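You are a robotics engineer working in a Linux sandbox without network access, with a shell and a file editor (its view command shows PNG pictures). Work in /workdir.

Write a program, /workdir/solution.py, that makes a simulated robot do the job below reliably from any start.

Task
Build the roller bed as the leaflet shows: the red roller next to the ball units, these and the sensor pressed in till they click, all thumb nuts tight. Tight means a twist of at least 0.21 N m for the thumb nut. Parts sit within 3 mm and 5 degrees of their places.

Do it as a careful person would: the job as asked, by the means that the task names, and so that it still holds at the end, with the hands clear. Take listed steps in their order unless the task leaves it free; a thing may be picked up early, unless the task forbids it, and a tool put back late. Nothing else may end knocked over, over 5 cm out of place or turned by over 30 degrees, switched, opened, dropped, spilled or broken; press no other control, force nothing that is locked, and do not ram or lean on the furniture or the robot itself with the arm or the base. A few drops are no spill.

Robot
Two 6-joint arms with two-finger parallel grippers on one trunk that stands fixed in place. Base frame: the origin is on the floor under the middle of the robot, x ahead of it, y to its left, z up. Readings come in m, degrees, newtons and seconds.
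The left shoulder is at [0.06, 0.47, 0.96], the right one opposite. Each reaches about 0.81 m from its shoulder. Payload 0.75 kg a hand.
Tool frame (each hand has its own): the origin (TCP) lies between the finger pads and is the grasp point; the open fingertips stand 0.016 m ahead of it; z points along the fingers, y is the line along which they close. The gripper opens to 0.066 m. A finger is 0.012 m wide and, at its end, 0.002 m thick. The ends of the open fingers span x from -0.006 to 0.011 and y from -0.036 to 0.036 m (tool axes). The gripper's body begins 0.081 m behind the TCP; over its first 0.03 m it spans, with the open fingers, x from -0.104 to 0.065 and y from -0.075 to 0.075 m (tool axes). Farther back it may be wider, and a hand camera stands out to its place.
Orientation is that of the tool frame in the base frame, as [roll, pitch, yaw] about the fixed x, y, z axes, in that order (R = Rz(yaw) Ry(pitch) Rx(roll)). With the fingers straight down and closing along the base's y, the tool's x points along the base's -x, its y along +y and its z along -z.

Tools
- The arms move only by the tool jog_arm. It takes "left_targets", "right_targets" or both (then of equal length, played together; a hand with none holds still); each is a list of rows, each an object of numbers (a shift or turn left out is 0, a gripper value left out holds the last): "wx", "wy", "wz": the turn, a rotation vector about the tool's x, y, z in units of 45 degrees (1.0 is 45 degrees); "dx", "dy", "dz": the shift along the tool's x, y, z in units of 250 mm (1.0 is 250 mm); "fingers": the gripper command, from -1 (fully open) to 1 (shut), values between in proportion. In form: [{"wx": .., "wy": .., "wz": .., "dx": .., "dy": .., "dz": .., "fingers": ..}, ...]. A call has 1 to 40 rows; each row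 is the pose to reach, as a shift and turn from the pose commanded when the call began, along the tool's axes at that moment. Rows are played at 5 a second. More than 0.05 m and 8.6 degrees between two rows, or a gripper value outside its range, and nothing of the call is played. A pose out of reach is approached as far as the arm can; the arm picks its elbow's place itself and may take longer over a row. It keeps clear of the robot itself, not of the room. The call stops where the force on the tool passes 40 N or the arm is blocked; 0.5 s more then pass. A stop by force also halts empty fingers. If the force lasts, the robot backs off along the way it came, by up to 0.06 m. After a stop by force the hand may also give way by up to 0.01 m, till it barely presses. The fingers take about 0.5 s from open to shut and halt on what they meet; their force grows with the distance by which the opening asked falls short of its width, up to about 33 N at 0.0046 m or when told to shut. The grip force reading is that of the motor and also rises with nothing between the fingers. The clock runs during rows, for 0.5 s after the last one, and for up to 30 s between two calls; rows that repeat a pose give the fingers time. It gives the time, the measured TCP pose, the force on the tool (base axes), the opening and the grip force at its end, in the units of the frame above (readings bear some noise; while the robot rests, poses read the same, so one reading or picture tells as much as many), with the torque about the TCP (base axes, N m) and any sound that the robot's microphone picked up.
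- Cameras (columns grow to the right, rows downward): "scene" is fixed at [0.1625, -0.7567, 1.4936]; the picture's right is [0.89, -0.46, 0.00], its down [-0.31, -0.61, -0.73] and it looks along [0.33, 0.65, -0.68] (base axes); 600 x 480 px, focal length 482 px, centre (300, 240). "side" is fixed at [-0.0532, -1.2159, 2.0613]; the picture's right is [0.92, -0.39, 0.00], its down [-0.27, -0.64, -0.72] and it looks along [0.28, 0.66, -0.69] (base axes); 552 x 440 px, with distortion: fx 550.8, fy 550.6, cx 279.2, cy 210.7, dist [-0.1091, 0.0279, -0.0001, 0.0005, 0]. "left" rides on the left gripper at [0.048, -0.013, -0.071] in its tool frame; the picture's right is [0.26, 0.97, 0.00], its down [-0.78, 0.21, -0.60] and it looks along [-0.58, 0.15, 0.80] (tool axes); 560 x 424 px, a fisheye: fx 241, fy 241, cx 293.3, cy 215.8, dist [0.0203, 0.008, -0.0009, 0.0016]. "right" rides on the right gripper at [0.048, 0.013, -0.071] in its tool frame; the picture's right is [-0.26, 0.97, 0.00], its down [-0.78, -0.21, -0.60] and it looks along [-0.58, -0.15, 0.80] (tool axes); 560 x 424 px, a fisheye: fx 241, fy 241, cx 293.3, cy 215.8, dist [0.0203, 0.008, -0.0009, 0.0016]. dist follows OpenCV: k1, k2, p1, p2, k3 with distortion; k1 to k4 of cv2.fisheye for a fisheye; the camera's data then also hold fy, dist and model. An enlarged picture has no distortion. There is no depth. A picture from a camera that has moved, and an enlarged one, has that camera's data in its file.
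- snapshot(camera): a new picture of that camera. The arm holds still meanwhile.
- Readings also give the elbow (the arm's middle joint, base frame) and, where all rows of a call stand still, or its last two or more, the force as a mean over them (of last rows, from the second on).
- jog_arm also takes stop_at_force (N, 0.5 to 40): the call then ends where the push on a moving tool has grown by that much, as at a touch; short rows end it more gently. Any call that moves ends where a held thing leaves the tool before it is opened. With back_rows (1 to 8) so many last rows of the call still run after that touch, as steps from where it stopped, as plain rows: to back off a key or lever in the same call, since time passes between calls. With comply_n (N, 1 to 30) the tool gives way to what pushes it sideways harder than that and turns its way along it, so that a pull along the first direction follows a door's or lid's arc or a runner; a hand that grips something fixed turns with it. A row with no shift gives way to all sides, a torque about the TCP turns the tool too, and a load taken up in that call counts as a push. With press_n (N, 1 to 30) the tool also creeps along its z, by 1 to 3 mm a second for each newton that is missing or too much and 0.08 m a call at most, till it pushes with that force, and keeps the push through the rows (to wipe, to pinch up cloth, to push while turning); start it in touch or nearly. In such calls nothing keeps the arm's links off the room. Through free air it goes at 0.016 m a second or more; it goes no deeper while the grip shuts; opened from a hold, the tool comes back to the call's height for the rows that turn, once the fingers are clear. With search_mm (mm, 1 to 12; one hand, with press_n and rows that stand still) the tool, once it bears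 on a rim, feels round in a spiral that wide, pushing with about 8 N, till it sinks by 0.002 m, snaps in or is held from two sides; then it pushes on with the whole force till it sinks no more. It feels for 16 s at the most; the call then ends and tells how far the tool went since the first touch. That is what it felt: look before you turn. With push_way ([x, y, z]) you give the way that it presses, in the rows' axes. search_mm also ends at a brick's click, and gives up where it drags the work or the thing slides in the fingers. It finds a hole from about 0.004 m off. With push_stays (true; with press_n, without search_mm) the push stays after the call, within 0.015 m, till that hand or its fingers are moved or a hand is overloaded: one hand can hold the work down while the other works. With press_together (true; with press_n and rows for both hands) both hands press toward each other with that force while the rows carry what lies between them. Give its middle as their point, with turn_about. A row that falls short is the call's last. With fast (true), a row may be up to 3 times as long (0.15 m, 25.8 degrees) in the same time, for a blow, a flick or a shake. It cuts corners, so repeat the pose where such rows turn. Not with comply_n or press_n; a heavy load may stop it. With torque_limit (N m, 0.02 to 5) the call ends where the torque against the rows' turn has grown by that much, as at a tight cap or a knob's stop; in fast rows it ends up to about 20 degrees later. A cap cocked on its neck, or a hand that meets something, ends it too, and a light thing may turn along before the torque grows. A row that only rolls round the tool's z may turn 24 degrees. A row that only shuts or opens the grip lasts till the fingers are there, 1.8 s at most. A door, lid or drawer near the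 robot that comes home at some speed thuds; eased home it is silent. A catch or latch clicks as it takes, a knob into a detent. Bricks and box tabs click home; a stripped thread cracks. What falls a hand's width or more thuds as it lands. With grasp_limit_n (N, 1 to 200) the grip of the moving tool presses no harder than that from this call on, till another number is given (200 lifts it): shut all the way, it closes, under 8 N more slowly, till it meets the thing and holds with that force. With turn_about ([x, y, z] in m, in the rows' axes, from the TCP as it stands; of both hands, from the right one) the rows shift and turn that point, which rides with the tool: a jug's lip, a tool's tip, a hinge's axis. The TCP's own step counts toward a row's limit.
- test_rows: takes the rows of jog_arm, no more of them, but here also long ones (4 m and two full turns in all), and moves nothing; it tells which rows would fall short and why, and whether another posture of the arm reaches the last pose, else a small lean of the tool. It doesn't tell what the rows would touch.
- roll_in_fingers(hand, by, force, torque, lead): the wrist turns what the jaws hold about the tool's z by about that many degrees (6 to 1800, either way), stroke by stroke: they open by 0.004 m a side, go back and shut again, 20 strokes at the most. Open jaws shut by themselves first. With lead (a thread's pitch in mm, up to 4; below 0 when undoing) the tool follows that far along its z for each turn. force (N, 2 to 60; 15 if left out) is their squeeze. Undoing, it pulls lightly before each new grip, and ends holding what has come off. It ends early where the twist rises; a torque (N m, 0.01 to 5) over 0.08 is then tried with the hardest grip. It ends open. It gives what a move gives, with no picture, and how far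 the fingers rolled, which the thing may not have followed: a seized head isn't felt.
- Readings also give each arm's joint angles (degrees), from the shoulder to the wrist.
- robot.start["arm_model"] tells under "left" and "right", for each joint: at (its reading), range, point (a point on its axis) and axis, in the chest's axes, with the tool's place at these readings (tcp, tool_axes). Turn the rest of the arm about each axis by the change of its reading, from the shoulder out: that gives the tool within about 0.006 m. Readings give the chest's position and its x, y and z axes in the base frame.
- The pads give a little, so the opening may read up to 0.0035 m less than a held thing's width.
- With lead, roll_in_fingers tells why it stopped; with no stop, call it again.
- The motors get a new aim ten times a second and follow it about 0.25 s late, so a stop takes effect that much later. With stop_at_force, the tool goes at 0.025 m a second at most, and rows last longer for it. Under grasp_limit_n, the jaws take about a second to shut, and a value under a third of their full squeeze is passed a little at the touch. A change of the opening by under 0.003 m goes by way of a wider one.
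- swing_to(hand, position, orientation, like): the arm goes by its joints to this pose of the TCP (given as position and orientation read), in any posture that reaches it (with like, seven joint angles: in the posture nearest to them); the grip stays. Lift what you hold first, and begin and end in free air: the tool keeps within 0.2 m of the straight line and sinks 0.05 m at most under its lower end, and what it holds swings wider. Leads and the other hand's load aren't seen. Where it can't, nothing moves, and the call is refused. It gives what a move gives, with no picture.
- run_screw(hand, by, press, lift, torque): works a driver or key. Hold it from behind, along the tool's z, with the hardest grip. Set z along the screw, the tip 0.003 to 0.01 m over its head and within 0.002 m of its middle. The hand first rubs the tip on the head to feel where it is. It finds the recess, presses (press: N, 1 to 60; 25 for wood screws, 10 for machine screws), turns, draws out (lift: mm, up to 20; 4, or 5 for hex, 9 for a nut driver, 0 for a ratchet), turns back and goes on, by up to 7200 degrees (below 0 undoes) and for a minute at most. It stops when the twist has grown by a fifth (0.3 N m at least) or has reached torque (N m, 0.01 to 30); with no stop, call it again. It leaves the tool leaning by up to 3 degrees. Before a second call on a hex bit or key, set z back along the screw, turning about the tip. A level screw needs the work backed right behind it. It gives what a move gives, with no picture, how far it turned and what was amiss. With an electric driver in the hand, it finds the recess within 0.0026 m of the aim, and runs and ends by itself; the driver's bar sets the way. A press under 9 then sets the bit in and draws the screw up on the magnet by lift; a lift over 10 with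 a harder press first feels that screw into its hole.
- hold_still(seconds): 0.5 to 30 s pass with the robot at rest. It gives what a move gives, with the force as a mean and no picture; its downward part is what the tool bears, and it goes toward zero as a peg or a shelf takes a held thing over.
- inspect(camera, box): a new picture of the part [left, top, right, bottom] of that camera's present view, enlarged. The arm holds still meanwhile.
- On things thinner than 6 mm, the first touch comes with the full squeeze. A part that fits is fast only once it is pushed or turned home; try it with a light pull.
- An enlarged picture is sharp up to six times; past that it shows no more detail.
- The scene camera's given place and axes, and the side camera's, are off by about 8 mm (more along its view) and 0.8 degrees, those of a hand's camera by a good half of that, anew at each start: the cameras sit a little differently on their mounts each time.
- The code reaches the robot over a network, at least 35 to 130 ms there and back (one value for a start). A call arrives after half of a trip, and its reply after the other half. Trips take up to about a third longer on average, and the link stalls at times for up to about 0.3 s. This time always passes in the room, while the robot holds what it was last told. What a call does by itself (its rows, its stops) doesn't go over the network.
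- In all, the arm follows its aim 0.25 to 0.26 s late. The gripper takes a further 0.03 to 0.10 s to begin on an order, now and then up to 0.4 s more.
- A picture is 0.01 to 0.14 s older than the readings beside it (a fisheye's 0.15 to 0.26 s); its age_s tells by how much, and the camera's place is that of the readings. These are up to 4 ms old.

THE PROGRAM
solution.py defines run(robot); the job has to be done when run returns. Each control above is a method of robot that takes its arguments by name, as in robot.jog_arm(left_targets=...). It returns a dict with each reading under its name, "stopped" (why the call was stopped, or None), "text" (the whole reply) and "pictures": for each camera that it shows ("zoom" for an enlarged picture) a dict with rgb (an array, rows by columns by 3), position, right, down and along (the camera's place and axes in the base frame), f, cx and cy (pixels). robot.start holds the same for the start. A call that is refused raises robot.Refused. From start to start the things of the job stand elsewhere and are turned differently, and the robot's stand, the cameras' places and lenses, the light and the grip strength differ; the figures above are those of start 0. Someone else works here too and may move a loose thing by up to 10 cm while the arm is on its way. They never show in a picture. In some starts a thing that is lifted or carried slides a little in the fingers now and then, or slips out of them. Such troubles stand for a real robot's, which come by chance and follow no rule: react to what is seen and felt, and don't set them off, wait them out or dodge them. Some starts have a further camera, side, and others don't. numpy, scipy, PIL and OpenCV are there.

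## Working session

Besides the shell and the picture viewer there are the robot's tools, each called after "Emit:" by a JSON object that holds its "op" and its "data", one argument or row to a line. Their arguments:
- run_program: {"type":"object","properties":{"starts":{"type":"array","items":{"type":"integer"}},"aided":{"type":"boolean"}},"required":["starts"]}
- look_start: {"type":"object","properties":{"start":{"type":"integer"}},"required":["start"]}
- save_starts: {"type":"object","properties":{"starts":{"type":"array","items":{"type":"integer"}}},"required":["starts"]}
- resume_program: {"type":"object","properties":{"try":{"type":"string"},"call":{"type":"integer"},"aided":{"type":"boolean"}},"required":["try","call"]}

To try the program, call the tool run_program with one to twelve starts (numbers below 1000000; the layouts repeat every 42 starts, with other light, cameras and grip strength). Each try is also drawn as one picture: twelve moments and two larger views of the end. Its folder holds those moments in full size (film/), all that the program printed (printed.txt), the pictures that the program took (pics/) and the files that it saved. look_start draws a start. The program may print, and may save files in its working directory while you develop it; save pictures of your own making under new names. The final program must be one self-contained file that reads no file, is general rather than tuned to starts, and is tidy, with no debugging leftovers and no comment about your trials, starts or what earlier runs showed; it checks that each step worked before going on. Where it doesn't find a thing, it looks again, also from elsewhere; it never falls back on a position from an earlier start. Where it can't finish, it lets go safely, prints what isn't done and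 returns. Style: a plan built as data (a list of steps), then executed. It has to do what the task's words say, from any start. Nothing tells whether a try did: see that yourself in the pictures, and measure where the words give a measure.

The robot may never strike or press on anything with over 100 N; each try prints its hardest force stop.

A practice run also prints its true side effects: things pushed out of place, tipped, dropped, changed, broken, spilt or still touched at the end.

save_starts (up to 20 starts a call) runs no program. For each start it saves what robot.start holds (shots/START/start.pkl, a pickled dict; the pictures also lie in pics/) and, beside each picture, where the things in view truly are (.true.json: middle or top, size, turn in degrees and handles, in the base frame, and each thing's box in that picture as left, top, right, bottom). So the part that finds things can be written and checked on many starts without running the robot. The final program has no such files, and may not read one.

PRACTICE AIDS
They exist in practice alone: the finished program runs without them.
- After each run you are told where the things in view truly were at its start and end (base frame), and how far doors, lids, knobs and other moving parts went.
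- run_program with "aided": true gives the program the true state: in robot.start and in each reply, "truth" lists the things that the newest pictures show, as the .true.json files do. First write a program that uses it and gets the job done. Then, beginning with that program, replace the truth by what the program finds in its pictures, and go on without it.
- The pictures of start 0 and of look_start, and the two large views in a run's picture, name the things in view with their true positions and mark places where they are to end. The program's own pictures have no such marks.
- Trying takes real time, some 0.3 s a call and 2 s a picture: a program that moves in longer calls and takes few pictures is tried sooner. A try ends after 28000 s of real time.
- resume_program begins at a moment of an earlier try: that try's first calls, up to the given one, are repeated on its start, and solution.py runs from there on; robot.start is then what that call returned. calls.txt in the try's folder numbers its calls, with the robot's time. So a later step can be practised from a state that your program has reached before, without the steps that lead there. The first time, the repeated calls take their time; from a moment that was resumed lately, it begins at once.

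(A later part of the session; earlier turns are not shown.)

```bash
cd /workdir && cat src/g_sight.py
```

```text
# ---------------------------------------------------------------- finding things

# What lies about, in the order in which it is sought, with its length, width and surround on the chart (mm).
STOCK = {RAIL: (330, 20, 8), RED_ROLLER: (118, 30, 10), STEEL_ROLLER: (116, 20, 12), BOARD: (210, 140, 14),
         REST: (245, 130, 14), NUT: (20, 20, 10), SENSOR: (20, 20, 10), BALL_UNIT: (20, 20, 10)}


def speckle(patch):
    """How much a patch of colours changes in all directions at once, as where round steel mirrors the room."""
    down, right = np.gradient(patch, axis=(0, 1))
    a, b, c = (cv2.blur(product.sum(2), (3, 3)) for product in (down * down, down * right, right * right))
    return np.sqrt(np.maximum((a + c) / 2 - np.hypot((a - c) / 2, b), 0))


class Chart:
    """The bench from above, pieced together from views, without what the leaflet hides."""

    PIXEL = 2 * MM

    def __init__(self, views, frame, leaflet):
        x, y = np.meshgrid(np.arange(-0.246, 0.32, self.PIXEL), np.arange(-0.634, 0.635, self.PIXEL))
        self.points = frame[:3, 3] + np.stack([x, y, 0 * x + 0.016], -1)
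        self.tints, self.light = np.full(x.shape, GREEN), np.ones(x.shape, np.float32)
        self.sights, self.speckle, best = 0 * self.points + UP, np.zeros(x.shape), np.zeros(x.shape)
        wedge = [(x, y, z) for x, z in ((-0.008, 0), (0.115, 0.28), (0.21, 0.28), (0.21, 0)) for y in (-0.222, 0.222)]
        for view in views:
            view.blank(apply(leaflet.pose, wedge))
            pixels, sights = view.project(self.points), unit(view.position - self.points)
            steep = view.shows(pixels) * sights[..., 2]
            better, best = steep > np.maximum(best, 0.55), np.maximum(best, steep)
            self.sights[better] = sights[better]
            light = cv2.GaussianBlur(view.rgb[..., 1], (0, 0), 1)
            bench = light[view.tints == GREEN]
            self.tints[better] = sample(view.tints, pixels, cv2.INTER_NEAREST)[better]
            self.light[better] = sample(light, pixels)[better] / (np.median(bench) if len(bench) > 5000 else 130)
            self.speckle[better] = speckle(sample(view.smooth(1.2), pixels))[better]
        self.seen = best > 0.55

    def evidence(self, kind):
        """How much each pixel looks like that kind of thing."""
        plain = (self.tints == kind.colour).astype(np.float32)
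        if kind in (BOARD, REST):
            return (plain * (self.light < 0.7) + (self.tints != GREEN)) / 2
        if kind is RAIL:
            return plain * (self.light > 0.85)
        if kind.colour != GREY:
            return cv2.morphologyEx(plain, cv2.MORPH_CLOSE, np.ones((7, 7)))
        return cv2.morphologyEx(plain, cv2.MORPH_OPEN, np.ones((2, 2))) * (0.3 + np.clip(self.light - 0.5, 0, 1))

    def marks(self, kind, yaws):
        """For each heading, how much each pixel looks like the middle of such a thing."""
        length, width, rim = np.array(STOCK[kind]) * MM / self.PIXEL
        u, v = np.meshgrid(*[np.arange(-int(kind.radius / self.PIXEL) - 12, int(kind.radius / self.PIXEL) + 13)] * 2)
        if kind is BALL_UNIT:
            disc, glints = np.hypot(u, v) < 0.56 * width, self.speckle * np.isin(self.tints, (GREY, GREEN))
            return [1 / cv2.filter2D(15 / (glints + 1), -1, disc / disc.sum())]
        evidence, marks = self.evidence(kind).astype(np.float32), []
        for yaw in yaws:
            c, s = np.cos(yaw), np.sin(yaw)
            beyond = np.maximum(np.abs(u * c + v * s) - length / 2, np.abs(v * c - u * s) - width / 2)
            inside, around = beyond <= 0, (beyond > 1) & (beyond <= 1 + rim)
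            marks.append(cv2.filter2D(evidence, -1, inside / inside.sum() - around / around.sum()))
        return marks

    def guesses(self, kind):
        """Place, line of sight, heading and mark of each spot where such a thing may lie, the likeliest first."""
        yaws = np.arange(0, 180, 180 if kind in SMALL else 2 if kind is RAIL else 5) * DEG
        marks = self.marks(kind, yaws)
        best, turn = np.max(marks, 0), np.argmax(marks, 0)
        peaks = np.argwhere((best > 0.12) & self.seen & (best >= cv2.dilate(best, np.ones((11, 11)))))
        peaks = sorted(map(tuple, peaks), key=lambda at: -best[at])
        return [(self.points[at], self.sights[at], yaws[turn[at]], best[at]) for at in peaks]


def laid(kind, turn, place):
    """The pose of a thing that is turned so and rests on that place."""
    middle = turn @ kind.middle
    return pose(place - (middle[0], middle[1], (kind.skin @ turn[2]).min()), turn)


def ways_to_lie(kind, yaw, propped):
    if kind in SMALL:
        return [rot_z(azimuth) @ rot_y(tilt) @ rot_z(phase * DEG) for tilt in np.arange(0, 181, 22.5) * DEG
                for azimuth in np.linspace(0, 2 * np.pi, max(1, round(16 * np.sin(tilt))), endpoint=False)
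                for phase in ((0, 22.5) if kind is NUT else (0,))]
    slopes = np.arange(-3, 4) * 0.01 / kind.radius if propped else [0]
    return [rot_z(yaw + (more + half) * DEG) @ rot_y(np.pi / 2 * (kind in ROLLERS) + slope) for slope in slopes
            for more in (-3, -1.5, 0, 1.5, 3) for half in ((0, 180) if kind is BOARD else (0,))]


def on_ray(point, sight, height):
    return point + sight * (height - point[2]) / sight[2]


def likeness(view, kind, T):
    """How well the colours in the picture suit such a thing in that pose (0 to 1)."""
    painted, eye = np.zeros_like(view.usable), apply(inv(T), view.position)[2]
    for k, solid in sorted(enumerate(kind.solids), key=lambda s: -abs(eye - np.clip(eye, *np.sort(s[1][:, 2])[[0, -1]]))):
        view.paint(painted, apply(T, solid), 1 if k else 2)
    rim = 1 + 2 * int(0.1 * np.sqrt(np.count_nonzero(painted))) * (kind.colour != GREY)
    rows, columns = np.nonzero(cv2.dilate(painted, np.ones((rim, rim))) * view.usable)
    if len(rows) < 30:
        return 0.0
    has, should = view.tints[rows, columns] == kind.colour, painted[rows, columns] == 2
    if kind.colour == GREY:
        return min(1.0, has.mean() / 0.4)
    return (has & should).sum() / max((has | should).sum(), 1)


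def gleam(view, kind, T):
    """How well the picture shows a steel roller's streaks of light or a ball unit's glints in that pose (0 to 1)."""
    middle = apply(T, kind.middle)
    if kind is STEEL_ROLLER:
        view, facing = view.at_scale(middle, 3.5), heading(apply(inv(T), view.position))
        z, a = np.meshgrid(np.linspace(-55, 55, 56), facing + np.linspace(-65, 65, 11) * DEG)
        pixels = view.project(apply(T, np.stack([16 * np.cos(a), 16 * np.sin(a), z], -1) * MM))
        patch = sample(view.smooth(0.8), pixels)[:, view.shows(pixels).all(0), 0]
        if patch.shape[1] < 15:
            return 0.0
        across, along = np.median(np.abs(np.diff(patch, axis=0))), np.abs(np.diff(patch, 2, axis=1)).mean()
        return float(np.interp(across / (along + 1e-3), (1.8, 3.5), (0, 1)))
    if kind is BALL_UNIT:
        view = view.at_scale(middle, 1.5)
        square = middle + grid(0.012, 0.012, 0.0015) @ rot_between(UP, unit(view.position - middle)).T
        glints = speckle(sample(view.smooth(0.8), view.project(square).reshape(17, 17, 2))).ravel()
        return min(1.0, np.percentile(glints[np.linalg.norm(square - middle, axis=1) < 0.011], 30) / 6)
    return 1.0


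def match(view, kind, poses, reach, spread, others=(), tries=3, credit=lambda fit: 1.0):
    """The best fit of a thing in a view, from poses that may be so far off."""
    middle = apply(poses[0], kind.middle)
    coarse, fine = view.at_scale(middle, 2.0 if kind in SMALL else 1.0), view.at_scale(middle, 3.5)
    fits = []
    for T in [*search_edges(coarse, kind.shape, poses, grid(reach, reach, 1.5 * MM), 2)[:tries], poses[0]]:
        fit = fit_edges([coarse], kind.shape, T, spread, (4, 3, 2, 2), others)
        if fine is not coarse:
            fit = fit_edges([fine], kind.shape, T, spread, (4, 3, 2), others, fit.pose)
        fit.edges, fit.colours, fit.credit = fit.score, likeness(fine, kind, fit.pose), credit(fit)  # dev
        fit.score *= likeness(fine, kind, fit.pose) * min(1.0, fit.count / 40) * credit(fit)
        fits.append(fit)
    return max(fits, key=lambda fit: fit.score)


def without_edges_of(others, view, point):
    """A copy of a view in which the edges of known things near a point do not count."""
    rest, scale = copy.copy(view), view.focal[0] / ((point - view.position) @ view.pose[:3, 2])
    rest.usable, rest._reduced = view.usable.copy(), {}
    for shape, T in others:
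        _, pixels, normals = visible_edges(view, shape, T)
        along = normals[:, ::-1] * [1, -1] * shape.spacing * scale / 2
        cv2.polylines(rest.usable, np.int32(np.stack([pixels - along, pixels + along], 1) + 0.5), False, 0,
                      round(3 * MM * scale))
    return rest


def spread_of(shift, height, tilt, yaw=None):
    return np.r_[shift * MM, shift * MM, height * MM, np.array([tilt, tilt, yaw or tilt]) * DEG]


def loose_spread(kind):
    return spread_of(4, 3, 12) if kind in SMALL else spread_of(6, 3, 4 if kind in ROLLERS else 0.7, 3)


def squared(kind, T):
    """The pose, set quite upright, upside down or on its side where it nearly is."""
    axis = T[:3, 2]
    if abs(axis[2]) > np.cos((11 if kind in SMALL else 2.5) * DEG):
        axis = UP * np.sign(axis[2])
    elif kind in SMALL and abs(axis[2]) < np.sin(7 * DEG):
        axis = level(axis)
    return turned_about(T, apply(T, kind.middle), rot_between(T[:3, 2], axis))


def shown(view, thing):
    """The share of a thing that lies within a picture."""
    return view.shows(view.project(apply(thing.pose, thing.kind.skin))).mean()


def best_views(views, thing):
    views = [view for view in views if shown(view, thing) > 0.4]
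    return sorted(views, key=lambda view: -shown(view, thing) - unit(view.position - thing.middle)[2])[:2]


class Lookout(Cell):
    """Keeps track of where the loose things are."""

    def __init__(self, robot):
        super().__init__(robot)
        self.leaflet = self.astray = None
        self.sought_in_vain, self.surveys = [], 0

    def loose(self, kind=None):
        return [t for t in self.standing() if t.kind in STOCK and kind in (None, t.kind) and not t.built_in]

    def lacking(self, kind):
        return kind.count - sum(thing.kind is kind for thing in self.things)

    def misses_at(self, kind, point):
        return sum(k is kind and norm((p - point)[:2]) < 0.025 for k, p in self.sought_in_vain)

    def may_hide_a_part(self, point):
        """Whether a part that is still missing was last known to be near a point."""
        return any(self.lacking(kind) and norm(place - point) < 2 * kind.radius for kind, place in self.sought_in_vain)

    def missed(self, thing, complaint):
        """Notes that a thing was not where it was sought, and gives the trouble to be raised."""
        self.astray = thing
        self.sought_in_vain.append((thing.kind, thing.middle))
        return Trouble(f"the {thing.kind.name} {complaint}")

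    def find_leaflet(self):
        guess = self.frame[:3, 3] + (0.17, 0, 0)
        poses = [pose(guess, rot_z(a * DEG)) for a in range(-28, 29, 4)]
        for arm, aside, least in ((self.left, 20, 0.75), (self.right, -20, 0.7), (self.right, 0, 0.6), (self.left, 0, 0.55)):
            self.face(arm, guess + (0.03, arm.side * 0.05, 0.08), 0.45, aside, 55, 0, 25)
            view = self.sight_frame(arm)
            fit = max((fit_edges([view], LEAFLET.shape, T, spread_of(20, 1, 0.2, 6), (8, 6, 4, 3, 2))
                       for T in search_edges(view, LEAFLET.shape, poses, grid(0.12, 0.24, 0.008))[:4]),
                      key=lambda fit: fit.score)
            dbg("leaflet", fit.score, fit.count, fit.pose[:3, 3])
            if fit.score > least and fit.count > 70:
                self.leaflet = Thing(LEAFLET, fit.pose)
                self.things = [t for t in self.things if t.kind is not LEAFLET] + [self.leaflet]
                return
        raise Trouble("the leaflet is not to be seen")

    def ground(self, point):
        """The height at which something would come to lie there."""
        column = np.array([(point[0], point[1], BENCH + z * MM) for z in range(62)])
        filled = np.arange(62) == 0
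        for thing in self.standing():
            if not thing.kind.width:
                filled |= thing.distance(column, MM) < 0.6 * MM
        return column[filled, 2].max()

    def levels(self, kind, point):
        """The levels that such a thing may rest on near a point."""
        heights = [self.ground(point + step) for step in grid(0.012, 0.012, 0.012)] if kind.width else [BENCH]
        on_rails = {BENCH + RAIL_HEIGHT * MM for rail in self.loose(RAIL) if kind in SMALL + ROLLERS
                    and rail.distance([np.r_[point[:2], BENCH]], 0.1)[0] < 0.4 * kind.radius}
        return sorted({min(heights), max(heights)} | on_rails)

    def may_be_propped(self, kind, point):
        """Whether a part near that point may have fallen onto the frame."""
        beyond = np.abs(apply(inv(self.frame), point)[:2]) - FRAME.high[:2]
        return self.surveys > 1 and kind.width > 0 and beyond.max() < 0.01 + kind.radius / 2

    def ways_at(self, kind, point, sight, yaw, propped):
        """The poses that a thing may have whose middle is near a line of sight."""
        heights = self.levels(kind, point)
        poses = [laid(kind, turn, np.r_[point[:2], z]) for turn in ways_to_lie(kind, yaw, propped)
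                 for z in heights + [BENCH + z * MM for z in (22, 38, 54) if propped]]
        if kind in PEGS and heights[-1] > BENCH:
            poses.append(pose(np.r_[point[:2], heights[-1] - STEM * MM]))
        middles = [apply(T, kind.middle) for T in poses]
        return [shifted(T, on_ray(point, sight, middle[2]) - middle + along * T[:3, 2])
                for T, middle in zip(poses, middles) for along in ((0, -0.014, 0.014) if kind in ROLLERS else (0,))]

    def rested(self, kind, T, view):
        """A pose seen in a view, slid along the line of sight onto the level that it is near."""
        T = squared(kind, T)
        middle, foot = apply(T, kind.middle), apply(T, kind.skin)[:, 2].min()
        heights = self.levels(kind, middle)
        if kind in PEGS and heights[-1] > BENCH + STEM * MM and T[2, 2] > 0.99:
            heights.append(heights[-1] - STEM * MM)
        rise, sight = min((z - foot for z in heights), key=abs), view.position - middle
        return shifted(T, sight * rise / sight[2]) if abs(rise) < 9 * MM else T

    def find_parts(self):
        while self.surveys < 3 and any(self.lacking(kind) for kind in STOCK):
            self.survey()

    def survey(self, near=None):
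        """Looks the bench over, from a given place outward, till no part is missing; each time from other sides."""
        places = [self.frame[:3, 3] + (x, y, 0.01) for k, y in enumerate((0.55, 0.33, 0.11, -0.11, -0.33, -0.55))
                  for x in (-0.17, 0.02, 0.2)[::(-1) ** k]]
        batches, views = [places], []
        if near is not None:
            order = sorted(range(len(places)), key=lambda k: norm(places[k] - near))
            batches = [[near]] + [[places[k] for k in sorted(part)] for part in (order[:4], order[4:])]
        aside, slant = ((0, 8), (40, 16), (-40, 16))[self.surveys % 3]
        self.surveys += 1
        for batch, least in zip(batches, (0.5, 0.45, 0.34)[-len(batches):]):
            for place in batch:
                arm = self.nearer_arm(place)
                with contextlib.suppress(Trouble):
                    self.face(arm, place, 0.41, aside, slant, 0, 27)
                    views.append(arm.look(place, 0.175))
                    keep(views[-1], "tile", frame=self.frame, leaflet=self.leaflet.pose)
            if near is None:
                self.refine_leaflet(views)
            self.take_stock(views, least)
            if not any(self.lacking(kind) for kind in STOCK):
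                break

    def refine_leaflet(self, views):
        coarse = [view.at_scale(view.on_plane(view.centre, BENCH), 0.6) for view in views]
        fit = fit_edges(coarse, LEAFLET.shape, self.leaflet.pose, spread_of(10, 0.5, 0.1, 3), (8, 6, 4, 3, 2))
        dbg("leaflet refined", fit.score, fit.count, tw(self.leaflet.pose, fit.pose))
        if fit.score > 0.5:
            self.leaflet.pose = fit.pose

    def take_stock(self, views, least):
        """Brings the list of things up to date as far as these views reach."""
        chart = Chart(views, self.frame, self.leaflet)
        for thing in self.loose():
            showing = [view for view in best_views(views, thing) if shown(view, thing) > 0.9]
            if showing and all(self.refit(thing, view).score < 0.4 for view in showing):
                dbg("stock drops", thing.kind.name, thing.middle)
                self.things.remove(thing)
        for kind in filter(self.lacking, STOCK):
            found, tried = [], collections.Counter()
            for point, sight, yaw, mark in chart.guesses(kind):
                turn = rot_z(yaw) @ rot_y(np.pi / 2 * (kind in ROLLERS))
                rough = Thing(kind, pose(point - turn @ kind.middle, turn))
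                doubt = self.doubt(rough, sight)
                tried[doubt] += 1
                if doubt == np.inf or tried[doubt] > self.lacking(kind) + 6 \
                        or sum(score > 0.6 for _, score, _, _ in found) >= self.lacking(kind) + 1:
                    continue
                fits = [(self.recognise(rough, sight, view, 0.009), view) for view in best_views(views, rough)]
                for fit, view in sorted(fits, key=lambda item: item[0].score)[-1:]:
                    thing = Thing(kind, self.rested(kind, fit.pose, view))
                    misses = self.misses_at(kind, thing.middle)
                    score = fit.score - 0.25 * (kind not in SMALL + ROLLERS) - doubt - 0.1 * misses * (least > 0.4)
                    found.append((score + 0.4 * min(mark, 1) - 0.15 * misses, score, thing, view))
            for _, score, thing, view in sorted(found, key=lambda item: -item[0]):
                sight = unit(view.position - thing.middle)
                if self.lacking(kind) and score > least and self.doubt(thing, sight) < np.inf:
                    self.things.append(thing)
                    dbg("stock", kind.name, "%.2f" % score, thing.middle * 1000, thing.pose[2, 2].round(2))

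    def doubt(self, thing, sight):
        """How much the known things speak against a thing being what is seen along that line."""
        kind, point = thing.kind, thing.middle
        ray = on_ray(point, sight, BENCH + np.arange(15, 76, 6)[:, None] * MM)
        if any(t.kind is kind and t.distance(ray).min() < 2 * MM for t in self.standing()):
            return np.inf
        rivals = [t for t in self.standing() if t.kind in (FRAME, LEAFLET) or bool(t.kind.width) == bool(kind.width)]
        rivals = [t for t in rivals if t.distance(ray[:5]).min() < (8 if kind.colour == GREY else 2) * MM
                  and (t.kind is not RAIL or kind not in SMALL and abs(t.axis @ thing.axis) > 0.97)]
        if self.may_be_propped(kind, point) and all(t.kind is FRAME or t.built_in for t in rivals):
            return 0.08 * bool(rivals and kind.colour == GREY)
        return np.inf if rivals else 0.0

    def recognise(self, thing, sight, view, reach):
        """Fits a loose thing that lies somehow near a line of sight through its supposed middle."""
        def credit(fit):
            """A thing near the frame has to be in plain view and to rest on something, not in it."""
            if not propped:
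                return gleam(view, kind, fit.pose)
            skin, slide = apply(fit.pose, kind.skin), unit(view.position - thing.middle)
            gap = min(abs(self.gaps(skin + slide * s * MM, [thing]).min()) for s in range(-9, 13, 3))
            share = fit.count / len(kind.shape.points) / (0.4 if kind in SMALL else 0.65)
            return gleam(view, kind, fit.pose) * np.exp(-(gap / (6 * MM)) ** 2) * min(1.0, share)

        kind, others, propped = thing.kind, self.screens(thing), self.may_be_propped(thing.kind, thing.middle)
        yaw, rest = heading(thing.axis), without_edges_of(others, view, thing.middle)
        poses = self.ways_at(kind, thing.middle, sight, yaw, False) + [thing.pose] * (thing in self.things)
        fit = match(rest if kind is BALL_UNIT else view, kind, poses, reach, loose_spread(kind), others, 8, credit)
        if propped and fit.score < 0.85:
            poses = self.ways_at(kind, thing.middle, sight, yaw, True)
            rival = match(rest, kind, poses, reach, loose_spread(kind), others, 12, credit)
            return rival if rival.score > fit.score + 0.05 else fit
        return fit

    def refit(self, thing, view, reach=0.012, spread=None):
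        """Fits a thing near where it is believed to be."""
        if spread is None:
            spread = spread_of(4, 2, 3) if thing.kind in SMALL else spread_of(4, 2, 1, 2)
        phases = (0, 15, 30) if thing.kind is NUT else (0,)
        poses = [thing.pose @ pose(turn=rot_z(phase * DEG)) for phase in phases]
        return match(view, thing.kind, poses, reach, spread, self.screens(thing), 2)

    def glance(self, arm, at, but=None):
        """Checks that the things round a place have not been moved."""
        view = self.sight_frame(arm) if Thing(FRAME, self.frame).distance([at], 0.1)[0] < 0.1 else arm.look()
        for thing in self.loose():
            kind = thing.kind
            if thing is not but and norm(thing.middle - view.position) < 0.3 + kind.radius / 2 \
                    and shown(view, thing) > 0.9 - 2 * kind.radius:
                fit, near = self.refit(thing, view), thing.distance([at], 0.1)[0] < 0.1
                if fit.score < 0.4 or near and norm((fit.pose - thing.pose)[:2, 3]) > 8 * MM:
                    fit = self.refit(thing, arm.look(thing.middle, kind.radius + 0.03), 0.015, loose_spread(kind))
                if fit.score < 0.3 and self.misses_at(kind, thing.middle) < 2:
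                    keep(view, "glance", items=[(NAMES[id(kind)], thing.pose)])
                    raise self.missed(thing, "has been moved")
                if fit.score > 0.5 and near:
                    thing.pose = self.rested(kind, fit.pose, view)

    def study(self, thing):
        """Looks closely at a loose thing, from more sides if need be, to tell just how it lies."""
        kind, arm, misses = thing.kind, self.nearer_arm(thing.middle), self.misses_at(thing.kind, thing.middle)
        views, likely, score = [], [], 0
        sides = [(40, 32), (-45, 32), (0, 15)] if kind in SMALL else [(10, 15), (50, 32), (-45, 32)]
        for aside, slant in np.roll(sides, misses, axis=0):
            self.face(arm, thing.middle, 0.17 + 1.2 * kind.radius, arm.side * aside, slant, 0, 20)
            views.append(arm.look(thing.middle, kind.radius + 0.025))
            fit = self.recognise(thing, UP, views[-1], 0.015)
            dbg("study", kind.name, "%.2f %.2f %.2f" % (fit.edges, fit.colours, fit.credit), tw(thing.pose, fit.pose)[:3], fit.pose[:3, 2])
            keep(views[-1], "study", items=[(NAMES[id(kind)], fit.pose)])
            likely.append(fit.pose)
            T, score = fit.pose, fit.score
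            if len(views) > 1:
                score, T = max((self.judge(thing, rival, views) for rival in likely), key=lambda item: item[0])
            if score < 0.15 or score > 0.6 and (kind not in SMALL or abs(T[2, 2]) > 0.99 or len(views) > 1):
                break
        if score < 0.45 - 0.04 * min(misses, 3):
            raise self.missed(thing, "is not where it was")
        thing.pose = self.rested(kind, T, views[-1])
        self.glance(arm, thing.middle, thing)

    def judge(self, thing, T, views):
        """How well a pose of a thing suits the better two views, and the pose with their mean turn."""
        fits = [match(view, thing.kind, [T], 0.009, spread_of(4, 2, 5, 12), self.screens(thing)) for view in views]
        second, first = sorted(fits, key=lambda fit: fit.score)[-2:]
        turn = rot_between(first.pose[:3, 2], unit(first.pose[:3, 2] + second.pose[:3, 2]))
        return (first.score + second.score) / 2, turned_about(first.pose, apply(first.pose, thing.kind.middle), turn)

    def seek(self, thing):
        """Finds a thing anew that is no longer known to be where it was."""
        self.things.remove(thing)
        self.survey(np.r_[thing.middle[:2], BENCH + 0.01])
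        for found in self.loose(thing.kind):
            if norm(found.middle - thing.middle) < 0.02:
                found.tries = thing.tries
```

```bash
cd /workdir && cat src/h_plan.py src/j_main.py dev.py
```

```text
# ---------------------------------------------------------------- choosing grips

SPIN_STEP = 7.5
SPINS = np.array([pose(turn=rot_z(a * DEG)) for a in np.arange(0, 360, SPIN_STEP)])
END_OVER_END = pose(turn=rot_x(np.pi))
LEVEL_AXIS = rot_x(np.pi / 2)
RELAY_COST, SHORT_GRIP_COST = 2.5, 1.5
FINGER_BENEATH = 13 * MM     # how far a fingertip reaches under a rail that is held by its edges


class Seat:
    """A place for a thing (mm, in the frame's axes), and the heights above it at which the thing may catch."""

    def __init__(self, position, turn=None, ledges=()):
        self.pose, self.ledges = pose(np.multiply(position, MM), turn), [ledge * MM for ledge in ledges]
        self.holder = None


def hole(y):
    return Seat((HOLE_X, y, BLOCK_TOP - STEM), None, [STEM])


def slot(x):
    return Seat((x, 0, AXLE_HEIGHT), LEVEL_AXIS, [22])


def grip_on(kind, slant, short=False):
    """The tool's pose in the axes of a round thing that it grips at a slant (degrees) to the thing's axis.

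    A roller may be gripped short of its middle, for more reach."""
    turn = leaning(0, slant * DEG)
    if kind in ROLLERS:
        return pinch((2 * turn[:, 2] - 22 * np.sign(turn[2, 2]) * UP if short else 4 * turn[:, 2]) * MM, turn)
    low, high = kind.shape.cylinders[0][3:]
    c, s = np.cos(slant * DEG), np.sin(slant * DEG)
    corner = (3.5 + 3.5 * abs(c) + 4.9 * abs(s)) * MM
    return pinch(UP * (low + corner if c > 0.55 else high - corner - MM if c < -0.55 else (low + high) / 2), turn)


class RailGrip:
    """A way to hold one end of a rail (mm and degrees): the tool's pose in the rail's axes, and its drawbacks.

    For more reach the jaws are set skew, or canted so far that they take two opposite edges."""

    def __init__(self, side, x, lean, flip, skew=0, cant=0, shallow=0):
        self.by_edges = cant >= 30
        self.way = dict(x=x, l=lean, f=flip, s=skew, c=cant, h=shallow)  # dev
        self.width = (24.4 if self.by_edges else 20 / np.cos(skew * DEG) ** 1.5) * MM
        self.cost = ((skew / 11) ** 2 + abs(x - 130) / 80 + shallow * (1 + skew / 8) + (not flip) * max(lean - 30, 0) / 4
                     + (3 + ((cant - 35) / 8) ** 2 if self.by_edges else (cant / 10) ** 2))
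        y, z = (1, 6) if self.by_edges else (0, 8.5 + 2.5 * min(lean / 35, 1) + shallow)
        turn = rot_x(cant * DEG) @ leaning((side * (skew - 90) + 90) * DEG, lean * DEG) @ rot_z(flip * DEG)
        self.pose = pinch(np.array([-side * x, y, z]) * MM, turn)


@functools.lru_cache(maxsize=None)
def grips_on_rail(side, sliding):
    """All ways to hold that end of a rail which keep the hand off the other one."""
    ways = [dict(x=x, cant=cant) for x in (155, 140, 125, 105) for cant in ((0, -12, 12, -20, 20) if sliding else (0,))]
    ways += [dict(x=155, skew=skew) for skew in (8, 15, 20, 25)]
    ways += [dict(way, shallow=2.6) for way in ways]
    ways += [dict(x=x, cant=cant) for x in (156, 150) for cant in (30, 35, 40, 43)]
    grips = [RailGrip(side, lean=lean, flip=flip, **way) for way in ways for lean in range(0, 56, 5) for flip in (0, 180)]
    return [grip for grip in grips if (side * apply(grip.pose, hand_points(30)[0])[:, 0]).max() < -0.02]


def backed(T, distance):
    """The tool's pose drawn upward, as straight as the jaws allow."""
    return shifted(T, distance * unit(UP - T[:3, 1] * T[2, 1]))


def spun(kind, T, grip, either_end):
    """The tool poses that hold a round thing so, all round its axis."""
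    if abs(T[2, 2]) < 0.99:
        T = pose(T[:3, 3], axes_from(T[:3, 2], np.cross(UP, T[:3, 2])))
    ends = [np.eye(4), END_OVER_END] if either_end and kind in ROLLERS else [np.eye(4)]
    return np.concatenate([T @ end @ SPINS @ grip for end in ends])


class Planner(Lookout):
    """Works out how a thing is to be gripped, and where it has to be set down on its way."""

    def crowding(self, T, thing, width=None):
        """How cramped the open hand is round a thing (infinite if there is no room), and the opening to use."""
        for gap, least, extra in ((5.5, 1.0, 0), (3.5, 1.0, 1.0), (2.0, -0.5, LAST_RESORT)):
            opening = (width or thing.kind.width) + 2 * gap * MM
            points, berth = hand_points(round(opening / MM))
            gaps = self.gaps(np.vstack([apply(T, points), apply(backed(T, 0.02), points)]), [thing]) - np.tile(berth, 2)
            if gaps.min() > least * MM:
                return extra + np.log1p(0.25 * np.exp(-gaps / (3 * MM)).sum()), opening
            if gaps.min() < -4 * MM:
                break
        return np.inf, None

    def effort(self, arm, poses, level_jaws=True):
        """The cost of many tool poses, obstacles aside."""
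        raised = poses.copy()
        raised[:, 2, 3] += 0.04
        lean = np.arccos(-0.999999 * poses[:, 2, 2]) / DEG
        roll = np.abs(np.arcsin(0.999999 * poses[:, 2, 1])) / DEG * level_jaws
        cost = arm.strain(poses) + 0.2 * arm.strain(raised) + (lean / 55) ** 2 + (roll / 28) ** 2
        return np.where((lean < 64) & (roll < 39), cost + LAST_RESORT * ((lean > 56) | (roll > 32)), np.inf)

    def best_of(self, arm, poses, thing):
        """Cost, pose and opening of the best among many tool poses at a thing."""
        best, efforts = (np.inf, None, None), self.effort(arm, poses)
        for k in np.argsort(efforts):
            if efforts[k] + 0.2 >= best[0]:
                break
            cost, opening = self.crowding(poses[k], thing)
            if efforts[k] + cost < best[0]:
                best = efforts[k] + cost, poses[k], opening
        return best

    def grips(self, thing, T, either_end=True):
        """For each arm and grip that will do, the best way to have the hand round the thing at this pose."""
        kind, table = thing.kind, {}
        for arm, slant, short in itertools.product(self.arms, range(-175, 181, 5), (False, True)):
            if (25 * short <= abs(abs(slant) - 90) <= 45) if kind in ROLLERS else not short:
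                cost, tool, opening = self.best_of(arm, spun(kind, T, grip_on(kind, slant, short), either_end), thing)
                if cost < np.inf:
                    table[arm, slant, short] = cost + SHORT_GRIP_COST * short, tool, opening
        return table

    def free_places(self, thing, turns, handy):
        """For each way to turn a thing, its pose on a spot of the bench that is near a handy place and has room."""
        kind, step, places = thing.kind, 5 * MM, []
        steps = grid(0.28, 0.6, step).reshape(113, -1, 3)
        spots = np.r_[self.frame[:2, 3], BENCH] + steps
        room = np.min([t.distance(spots.reshape(-1, 3) + 0.008 * UP, 0.04) for t in self.standing([thing])], axis=0)
        on_bench = (np.abs(steps[..., 0] + 0.025) < 0.16) & (np.abs(steps[..., 1]) < 0.52)
        for turn in turns:
            outline = np.round((kind.skin - kind.middle) @ turn[1::-1].T / step).astype(np.int32)
            footprint = cv2.fillConvexPoly(np.zeros((41, 41), np.uint8), cv2.convexHull(outline + 20), 1)
            least = cv2.erode(room.reshape(on_bench.shape), footprint) * on_bench
            best = np.argmin(np.linalg.norm(spots[..., :2] - handy, axis=-1) - 8 * least + 9 * (least < 0.012))
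            places.append(laid(kind, turn, spots.reshape(-1, 3)[best]))
        return places

    def stations(self, thing):
        """Seats on free parts of the bench where a thing can be set down and gripped anew."""
        turns = [rot_z(a * DEG) @ LEVEL_AXIS for a in range(0, 180 if thing.kind in ROLLERS else 360, 45)]
        places = [inv(self.frame) @ T for handy in ((0.25, 0), (0.42, 0.36 * np.sign(thing.middle[1])))
                  for T in self.free_places(thing, turns + [np.eye(3)] * (thing.kind in SMALL), handy)]
        return [Seat(T[:3, 3] / MM, T[:3, :3]) for T in places]

    def bridges(self, roller):
        """Seats across the two rails that lie before the frame, where one hand can leave a roller for the other."""
        seats, y = [], -165
        for x in range(-160, 161, 40):
            seat = Seat((x, y, RAIL_HEIGHT + 16), LEVEL_AXIS)
            halves = [np.array([self.on_frame(x + aside, y + end * d, RAIL_HEIGHT) for d in range(12, 56, 4)])
                      for end in (-1, 1) for aside in (-30, 30)]
            room = self.gaps(apply(self.frame @ seat.pose, roller.kind.skin) + 8 * MM * UP, [roller]).min()
            if room > 4 * MM and all(self.gaps(half, [roller]).min() < 2 * MM for half in halves):
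                seats.append(seat)
        return seats

    def over_free_spot(self, arm):
        """A tool pose, leaning as now, that has the held thing a little above a free part of the bench."""
        thing, in_hand = self.held[arm]
        turns = (SPINS @ arm.tool @ in_hand)[:, :3, :3]
        for handy in ((0.42, 0.25), (0.42, 0.45), (0.55, 0.4), (0.35, 0.1)):
            poses = np.array(self.free_places(thing, turns, np.multiply(handy, (1, arm.side))))
            cost, T, _ = self.best_of(arm, pose(6 * MM * UP) @ poses @ inv(in_hand), thing)
            if cost < LAST_RESORT:
                return shifted(T, 0.015 * UP)
        raise Trouble(f"there is no room to lay the {thing.kind.name} down")

    def next_leg(self, thing, goals, legs_so_far):
        """Arm, tool pose and opening for picking a thing up, and the seat to take it to next."""
        def leg(before, after):
            return min(((before[key][0] + after[key][0], key) for key in before if key in after),
                       key=lambda item: item[0], default=(np.inf, None))

        here = self.grips(thing, thing.pose, False)
        tables = {goal: self.grips(thing, self.frame @ goal.pose) for goal in goals}
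        to_go, relay = dict.fromkeys(goals, 0.0), RELAY_COST * (1 + legs_so_far)
        if here and min(leg(here, table)[0] for table in tables.values()) > relay + 1.5:
            stops = self.stations(thing) + (self.bridges(thing) if thing.kind in ROLLERS else [])
            stops = [seat for seat in stops if not self.may_hide_a_part(apply(self.frame, seat.pose[:3, 3]))]
            for seat in stops:
                tables[seat], to_go[seat] = self.grips(thing, self.frame @ seat.pose), np.inf
            for seat in 3 * stops:
                to_go[seat] = relay + min(leg(tables[seat], tables[other])[0] + to_go[other] for other in tables)
        seat = min(tables, key=lambda seat: leg(here, tables[seat])[0] + to_go[seat])
        cost, key = leg(here, tables[seat])
        if cost + to_go[seat] == np.inf:
            dbg("no leg", len(here), [len(t) for t in tables.values()], thing.pose)
            raise Trouble(f"there is no room to grip the {thing.kind.name}")
        dbg("leg", thing.kind.name, key[0].hand, key[1], "short" * key[2], "cost %.1f+%.1f" % (here[key][0], tables[seat][key][0]), "then %.1f" % to_go[seat], seat.pose[:3, 3] / MM, seat.pose[:3, 2])
        return key[0], here[key][1], here[key][2], seat

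    def rail_grip(self, arm, rail, poses, sliding=False):
        """Cost, tool pose in the rail's axes and opening of a grip that serves one arm at all these poses."""
        grips, best = grips_on_rail(arm.side, sliding), (np.inf, None, None)
        own, by_edges = np.array([grip.pose for grip in grips]), np.array([grip.by_edges for grip in grips])
        tools = np.array([T @ own for T in poses])
        tools[-1, :, 2, 3] += FINGER_BENEATH * by_edges
        efforts = [grip.cost for grip in grips] + sum(self.effort(arm, stage, ~by_edges) for stage in tools)
        for share in (0.25, 0.5, 0.75):
            on_the_way = nudged(poses[0], share * twist_between(poses[0], poses[-1]))
            efforts[arm.strain(on_the_way @ own) == np.inf] = np.inf
        for k in np.argsort(efforts):
            if efforts[k] >= best[0]:
                break
            costs, openings = zip(*(self.crowding(T, rail, grips[k].width) for T in tools[:, k]))
            if efforts[k] + sum(costs) < best[0]:
                best = efforts[k] + sum(costs), own[k], min(openings)
                way = grips[k].way  # dev
        if poses[0] is rail.pose: dbg("rail grip", arm.hand, best[0] < np.inf and way, "%.1f" % best[0])
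        return best

    def rail_grips(self, rail, poses):
        """The cost of carrying a rail through these poses with both hands, and each hand's grip and opening."""
        costs, grips, openings = zip(*(self.rail_grip(arm, rail, poses) for arm in self.arms))
        return sum(costs), dict(zip(self.arms, zip(grips, openings)))

    def strokes(self, nut, seated):
        """Arm, grip and range of spin (degrees) in which a nut on its stud is best turned."""
        best, T = (np.inf,), pose(seated[:3, 3])
        for arm in self.arms:
            for slant in (*range(-10, 51, 5), 52, 54):
                poses = T @ SPINS @ grip_on(NUT, slant)
                costs = [effort + self.crowding(P, nut)[0] if effort < np.inf else effort
                         for P, effort in zip(poses, self.effort(arm, poses))]
                for first in range(len(SPINS)):
                    for steps in (3, 9, 15, 21, 27):
                        cost = max((costs + costs)[first:first + steps + 1]) + 25 / steps
                        if cost < best[0]:
                            best = cost, arm, grip_on(NUT, slant), SPIN_STEP * first, SPIN_STEP * (first + steps)
        if best[0] == np.inf:
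            raise Trouble("there is no room to turn the nut")
        dbg("strokes", best[1].hand, "%.1f slant %.0f" % (best[0], np.arcsin(best[2][0, 2]) / DEG), best[3:])
        return best[1:]


# ---------------------------------------------------------------- the plan

ATTEMPTS = 10


class Step:
    """What is to be done, by which skill, with which kind of part, and where."""

    def __init__(self, name, skill, kind=None, seat=None):
        self.name, self.skill, self.kind, self.seat = name, skill, kind, seat
        self.attempts, self.ran = 0, False

    @property
    def done(self):
        return self.seat.holder is not None if self.seat else self.ran

    def carry_out(self, fitter):
        self.attempts += 1
        self.skill(fitter, *((self.kind, self.seat) if self.seat else ()))
        self.ran = True


def make_plan():
    sides, ends = (("far", 1), ("near", -1)), (("left", -1), ("right", 1))
    return [
        Step("find the frame", Fitter.calibrate),
        Step("find the leaflet", Fitter.find_leaflet),
        Step("find the parts", Fitter.find_parts),
        Step("press in the sensor", Fitter.fit_peg, SENSOR, hole(0)),
        *(Step(f"press in the {name} ball unit", Fitter.fit_peg, BALL_UNIT, hole(side * HOLE_Y))
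          for name, side in sides),
        Step("lay in the red roller", Fitter.fit_roller, RED_ROLLER, slot(SLOTS[0])),
        *(Step(f"lay in steel roller {k}", Fitter.fit_roller, STEEL_ROLLER, slot(x))
          for k, x in enumerate(SLOTS[1:], 1)),
        *(Step(f"put on the {name} guide rail", Fitter.fit_rail, RAIL,
               Seat((0, side * STUD_Y, WALL_TOP), None, [STUD_TOP - WALL_TOP, RAIL_HEIGHT])) for name, side in sides),
        *(Step(f"tighten the {name} {which} thumb nut", Fitter.fit_nut, NUT,
               Seat((end * STUD_X, side * STUD_Y, NUT_SEAT))) for name, side in sides for which, end in ends),
    ]


def run(robot):
    robot = Spy(robot)
    fitter, plan = Fitter(robot), make_plan()
    mishaps = (Trouble, robot.Refused, ValueError, cv2.error)
    while step := next((step for step in plan if not step.done), None):
        if step.attempts == ATTEMPTS:
            break
        try:
            dbg("STEP", step.name)
            robot.fitter = fitter
            step.carry_out(fitter)
        except mishaps as mishap:
            print(f"{step.name}: {mishap}")
            dbg("TROUBLE", mishap, *([__import__("traceback").format_exc()] * (not isinstance(mishap, Trouble))))
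            with contextlib.suppress(*mishaps):
                fitter.recover([(step.kind, step.seat) for step in plan if step.seat])
    for withdraw in (fitter.free_hands, lambda: fitter.park(fitter.left), lambda: fitter.park(fitter.right)):
        with contextlib.suppress(*mishaps):
            withdraw()
    undone = [step.name for step in plan if not step.done]
    print("Not done: " + "; ".join(undone) if undone else "The roller bed is built.")
import pickle,time,os
np.set_printoptions(precision=2,suppress=True,linewidth=200)
_LOG=open('log.txt','w');_NOW=[0,0]
def dbg(*a):
    print('[%d %.0f %.0f]'%(_NOW[0],_NOW[1],time.process_time()),*a,file=_LOG,flush=True)
class Spy:
    def __init__(s,robot):
        s._r=robot;s.start=dict(robot.start);s.Refused=robot.Refused;s.truth=list(robot.start.get('truth') or [])
        s.start['pictures']=dict(s.start.get('pictures') or {})
        for h in HANDS:
            if h not in s.start['pictures']: s.start['pictures'].update(s.snapshot(camera=h)['pictures'])
    def __getattr__(s,name):
        f=getattr(s._r,name)
        def call(**k):
            _NOW[0]+=1;r=f(**k);_NOW[1]=r.get('time',_NOW[1])
            if r.get('truth'): s.truth=r['truth']
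            if r.get('stopped'): dbg('STOPPED',name,r['stopped'])
            for l in r['text'].split('\n'):
                if 'sound' in l or 'heard' in l: dbg('SOUND',l)
            return r
        return call
_VIEWS=[0]
def keep(view,tag,**extra):
    os.makedirs('v',exist_ok=True);_VIEWS[0]+=1
    d={k:v for k,v in view.__dict__.items() if not k.startswith('_') and k not in('rgb','usable')}
    d.update(extra,jpg=cv2.imencode('.jpg',view.rgb,[cv2.IMWRITE_JPEG_QUALITY,97,cv2.IMWRITE_JPEG_SAMPLING_FACTOR,cv2.IMWRITE_JPEG_SAMPLING_FACTOR_444])[1],mask=cv2.imencode('.png',view.usable)[1],call=_NOW[0])
    pickle.dump(d,open('v/%03d_%s.pkl'%(_VIEWS[0],tag),'wb'))
```

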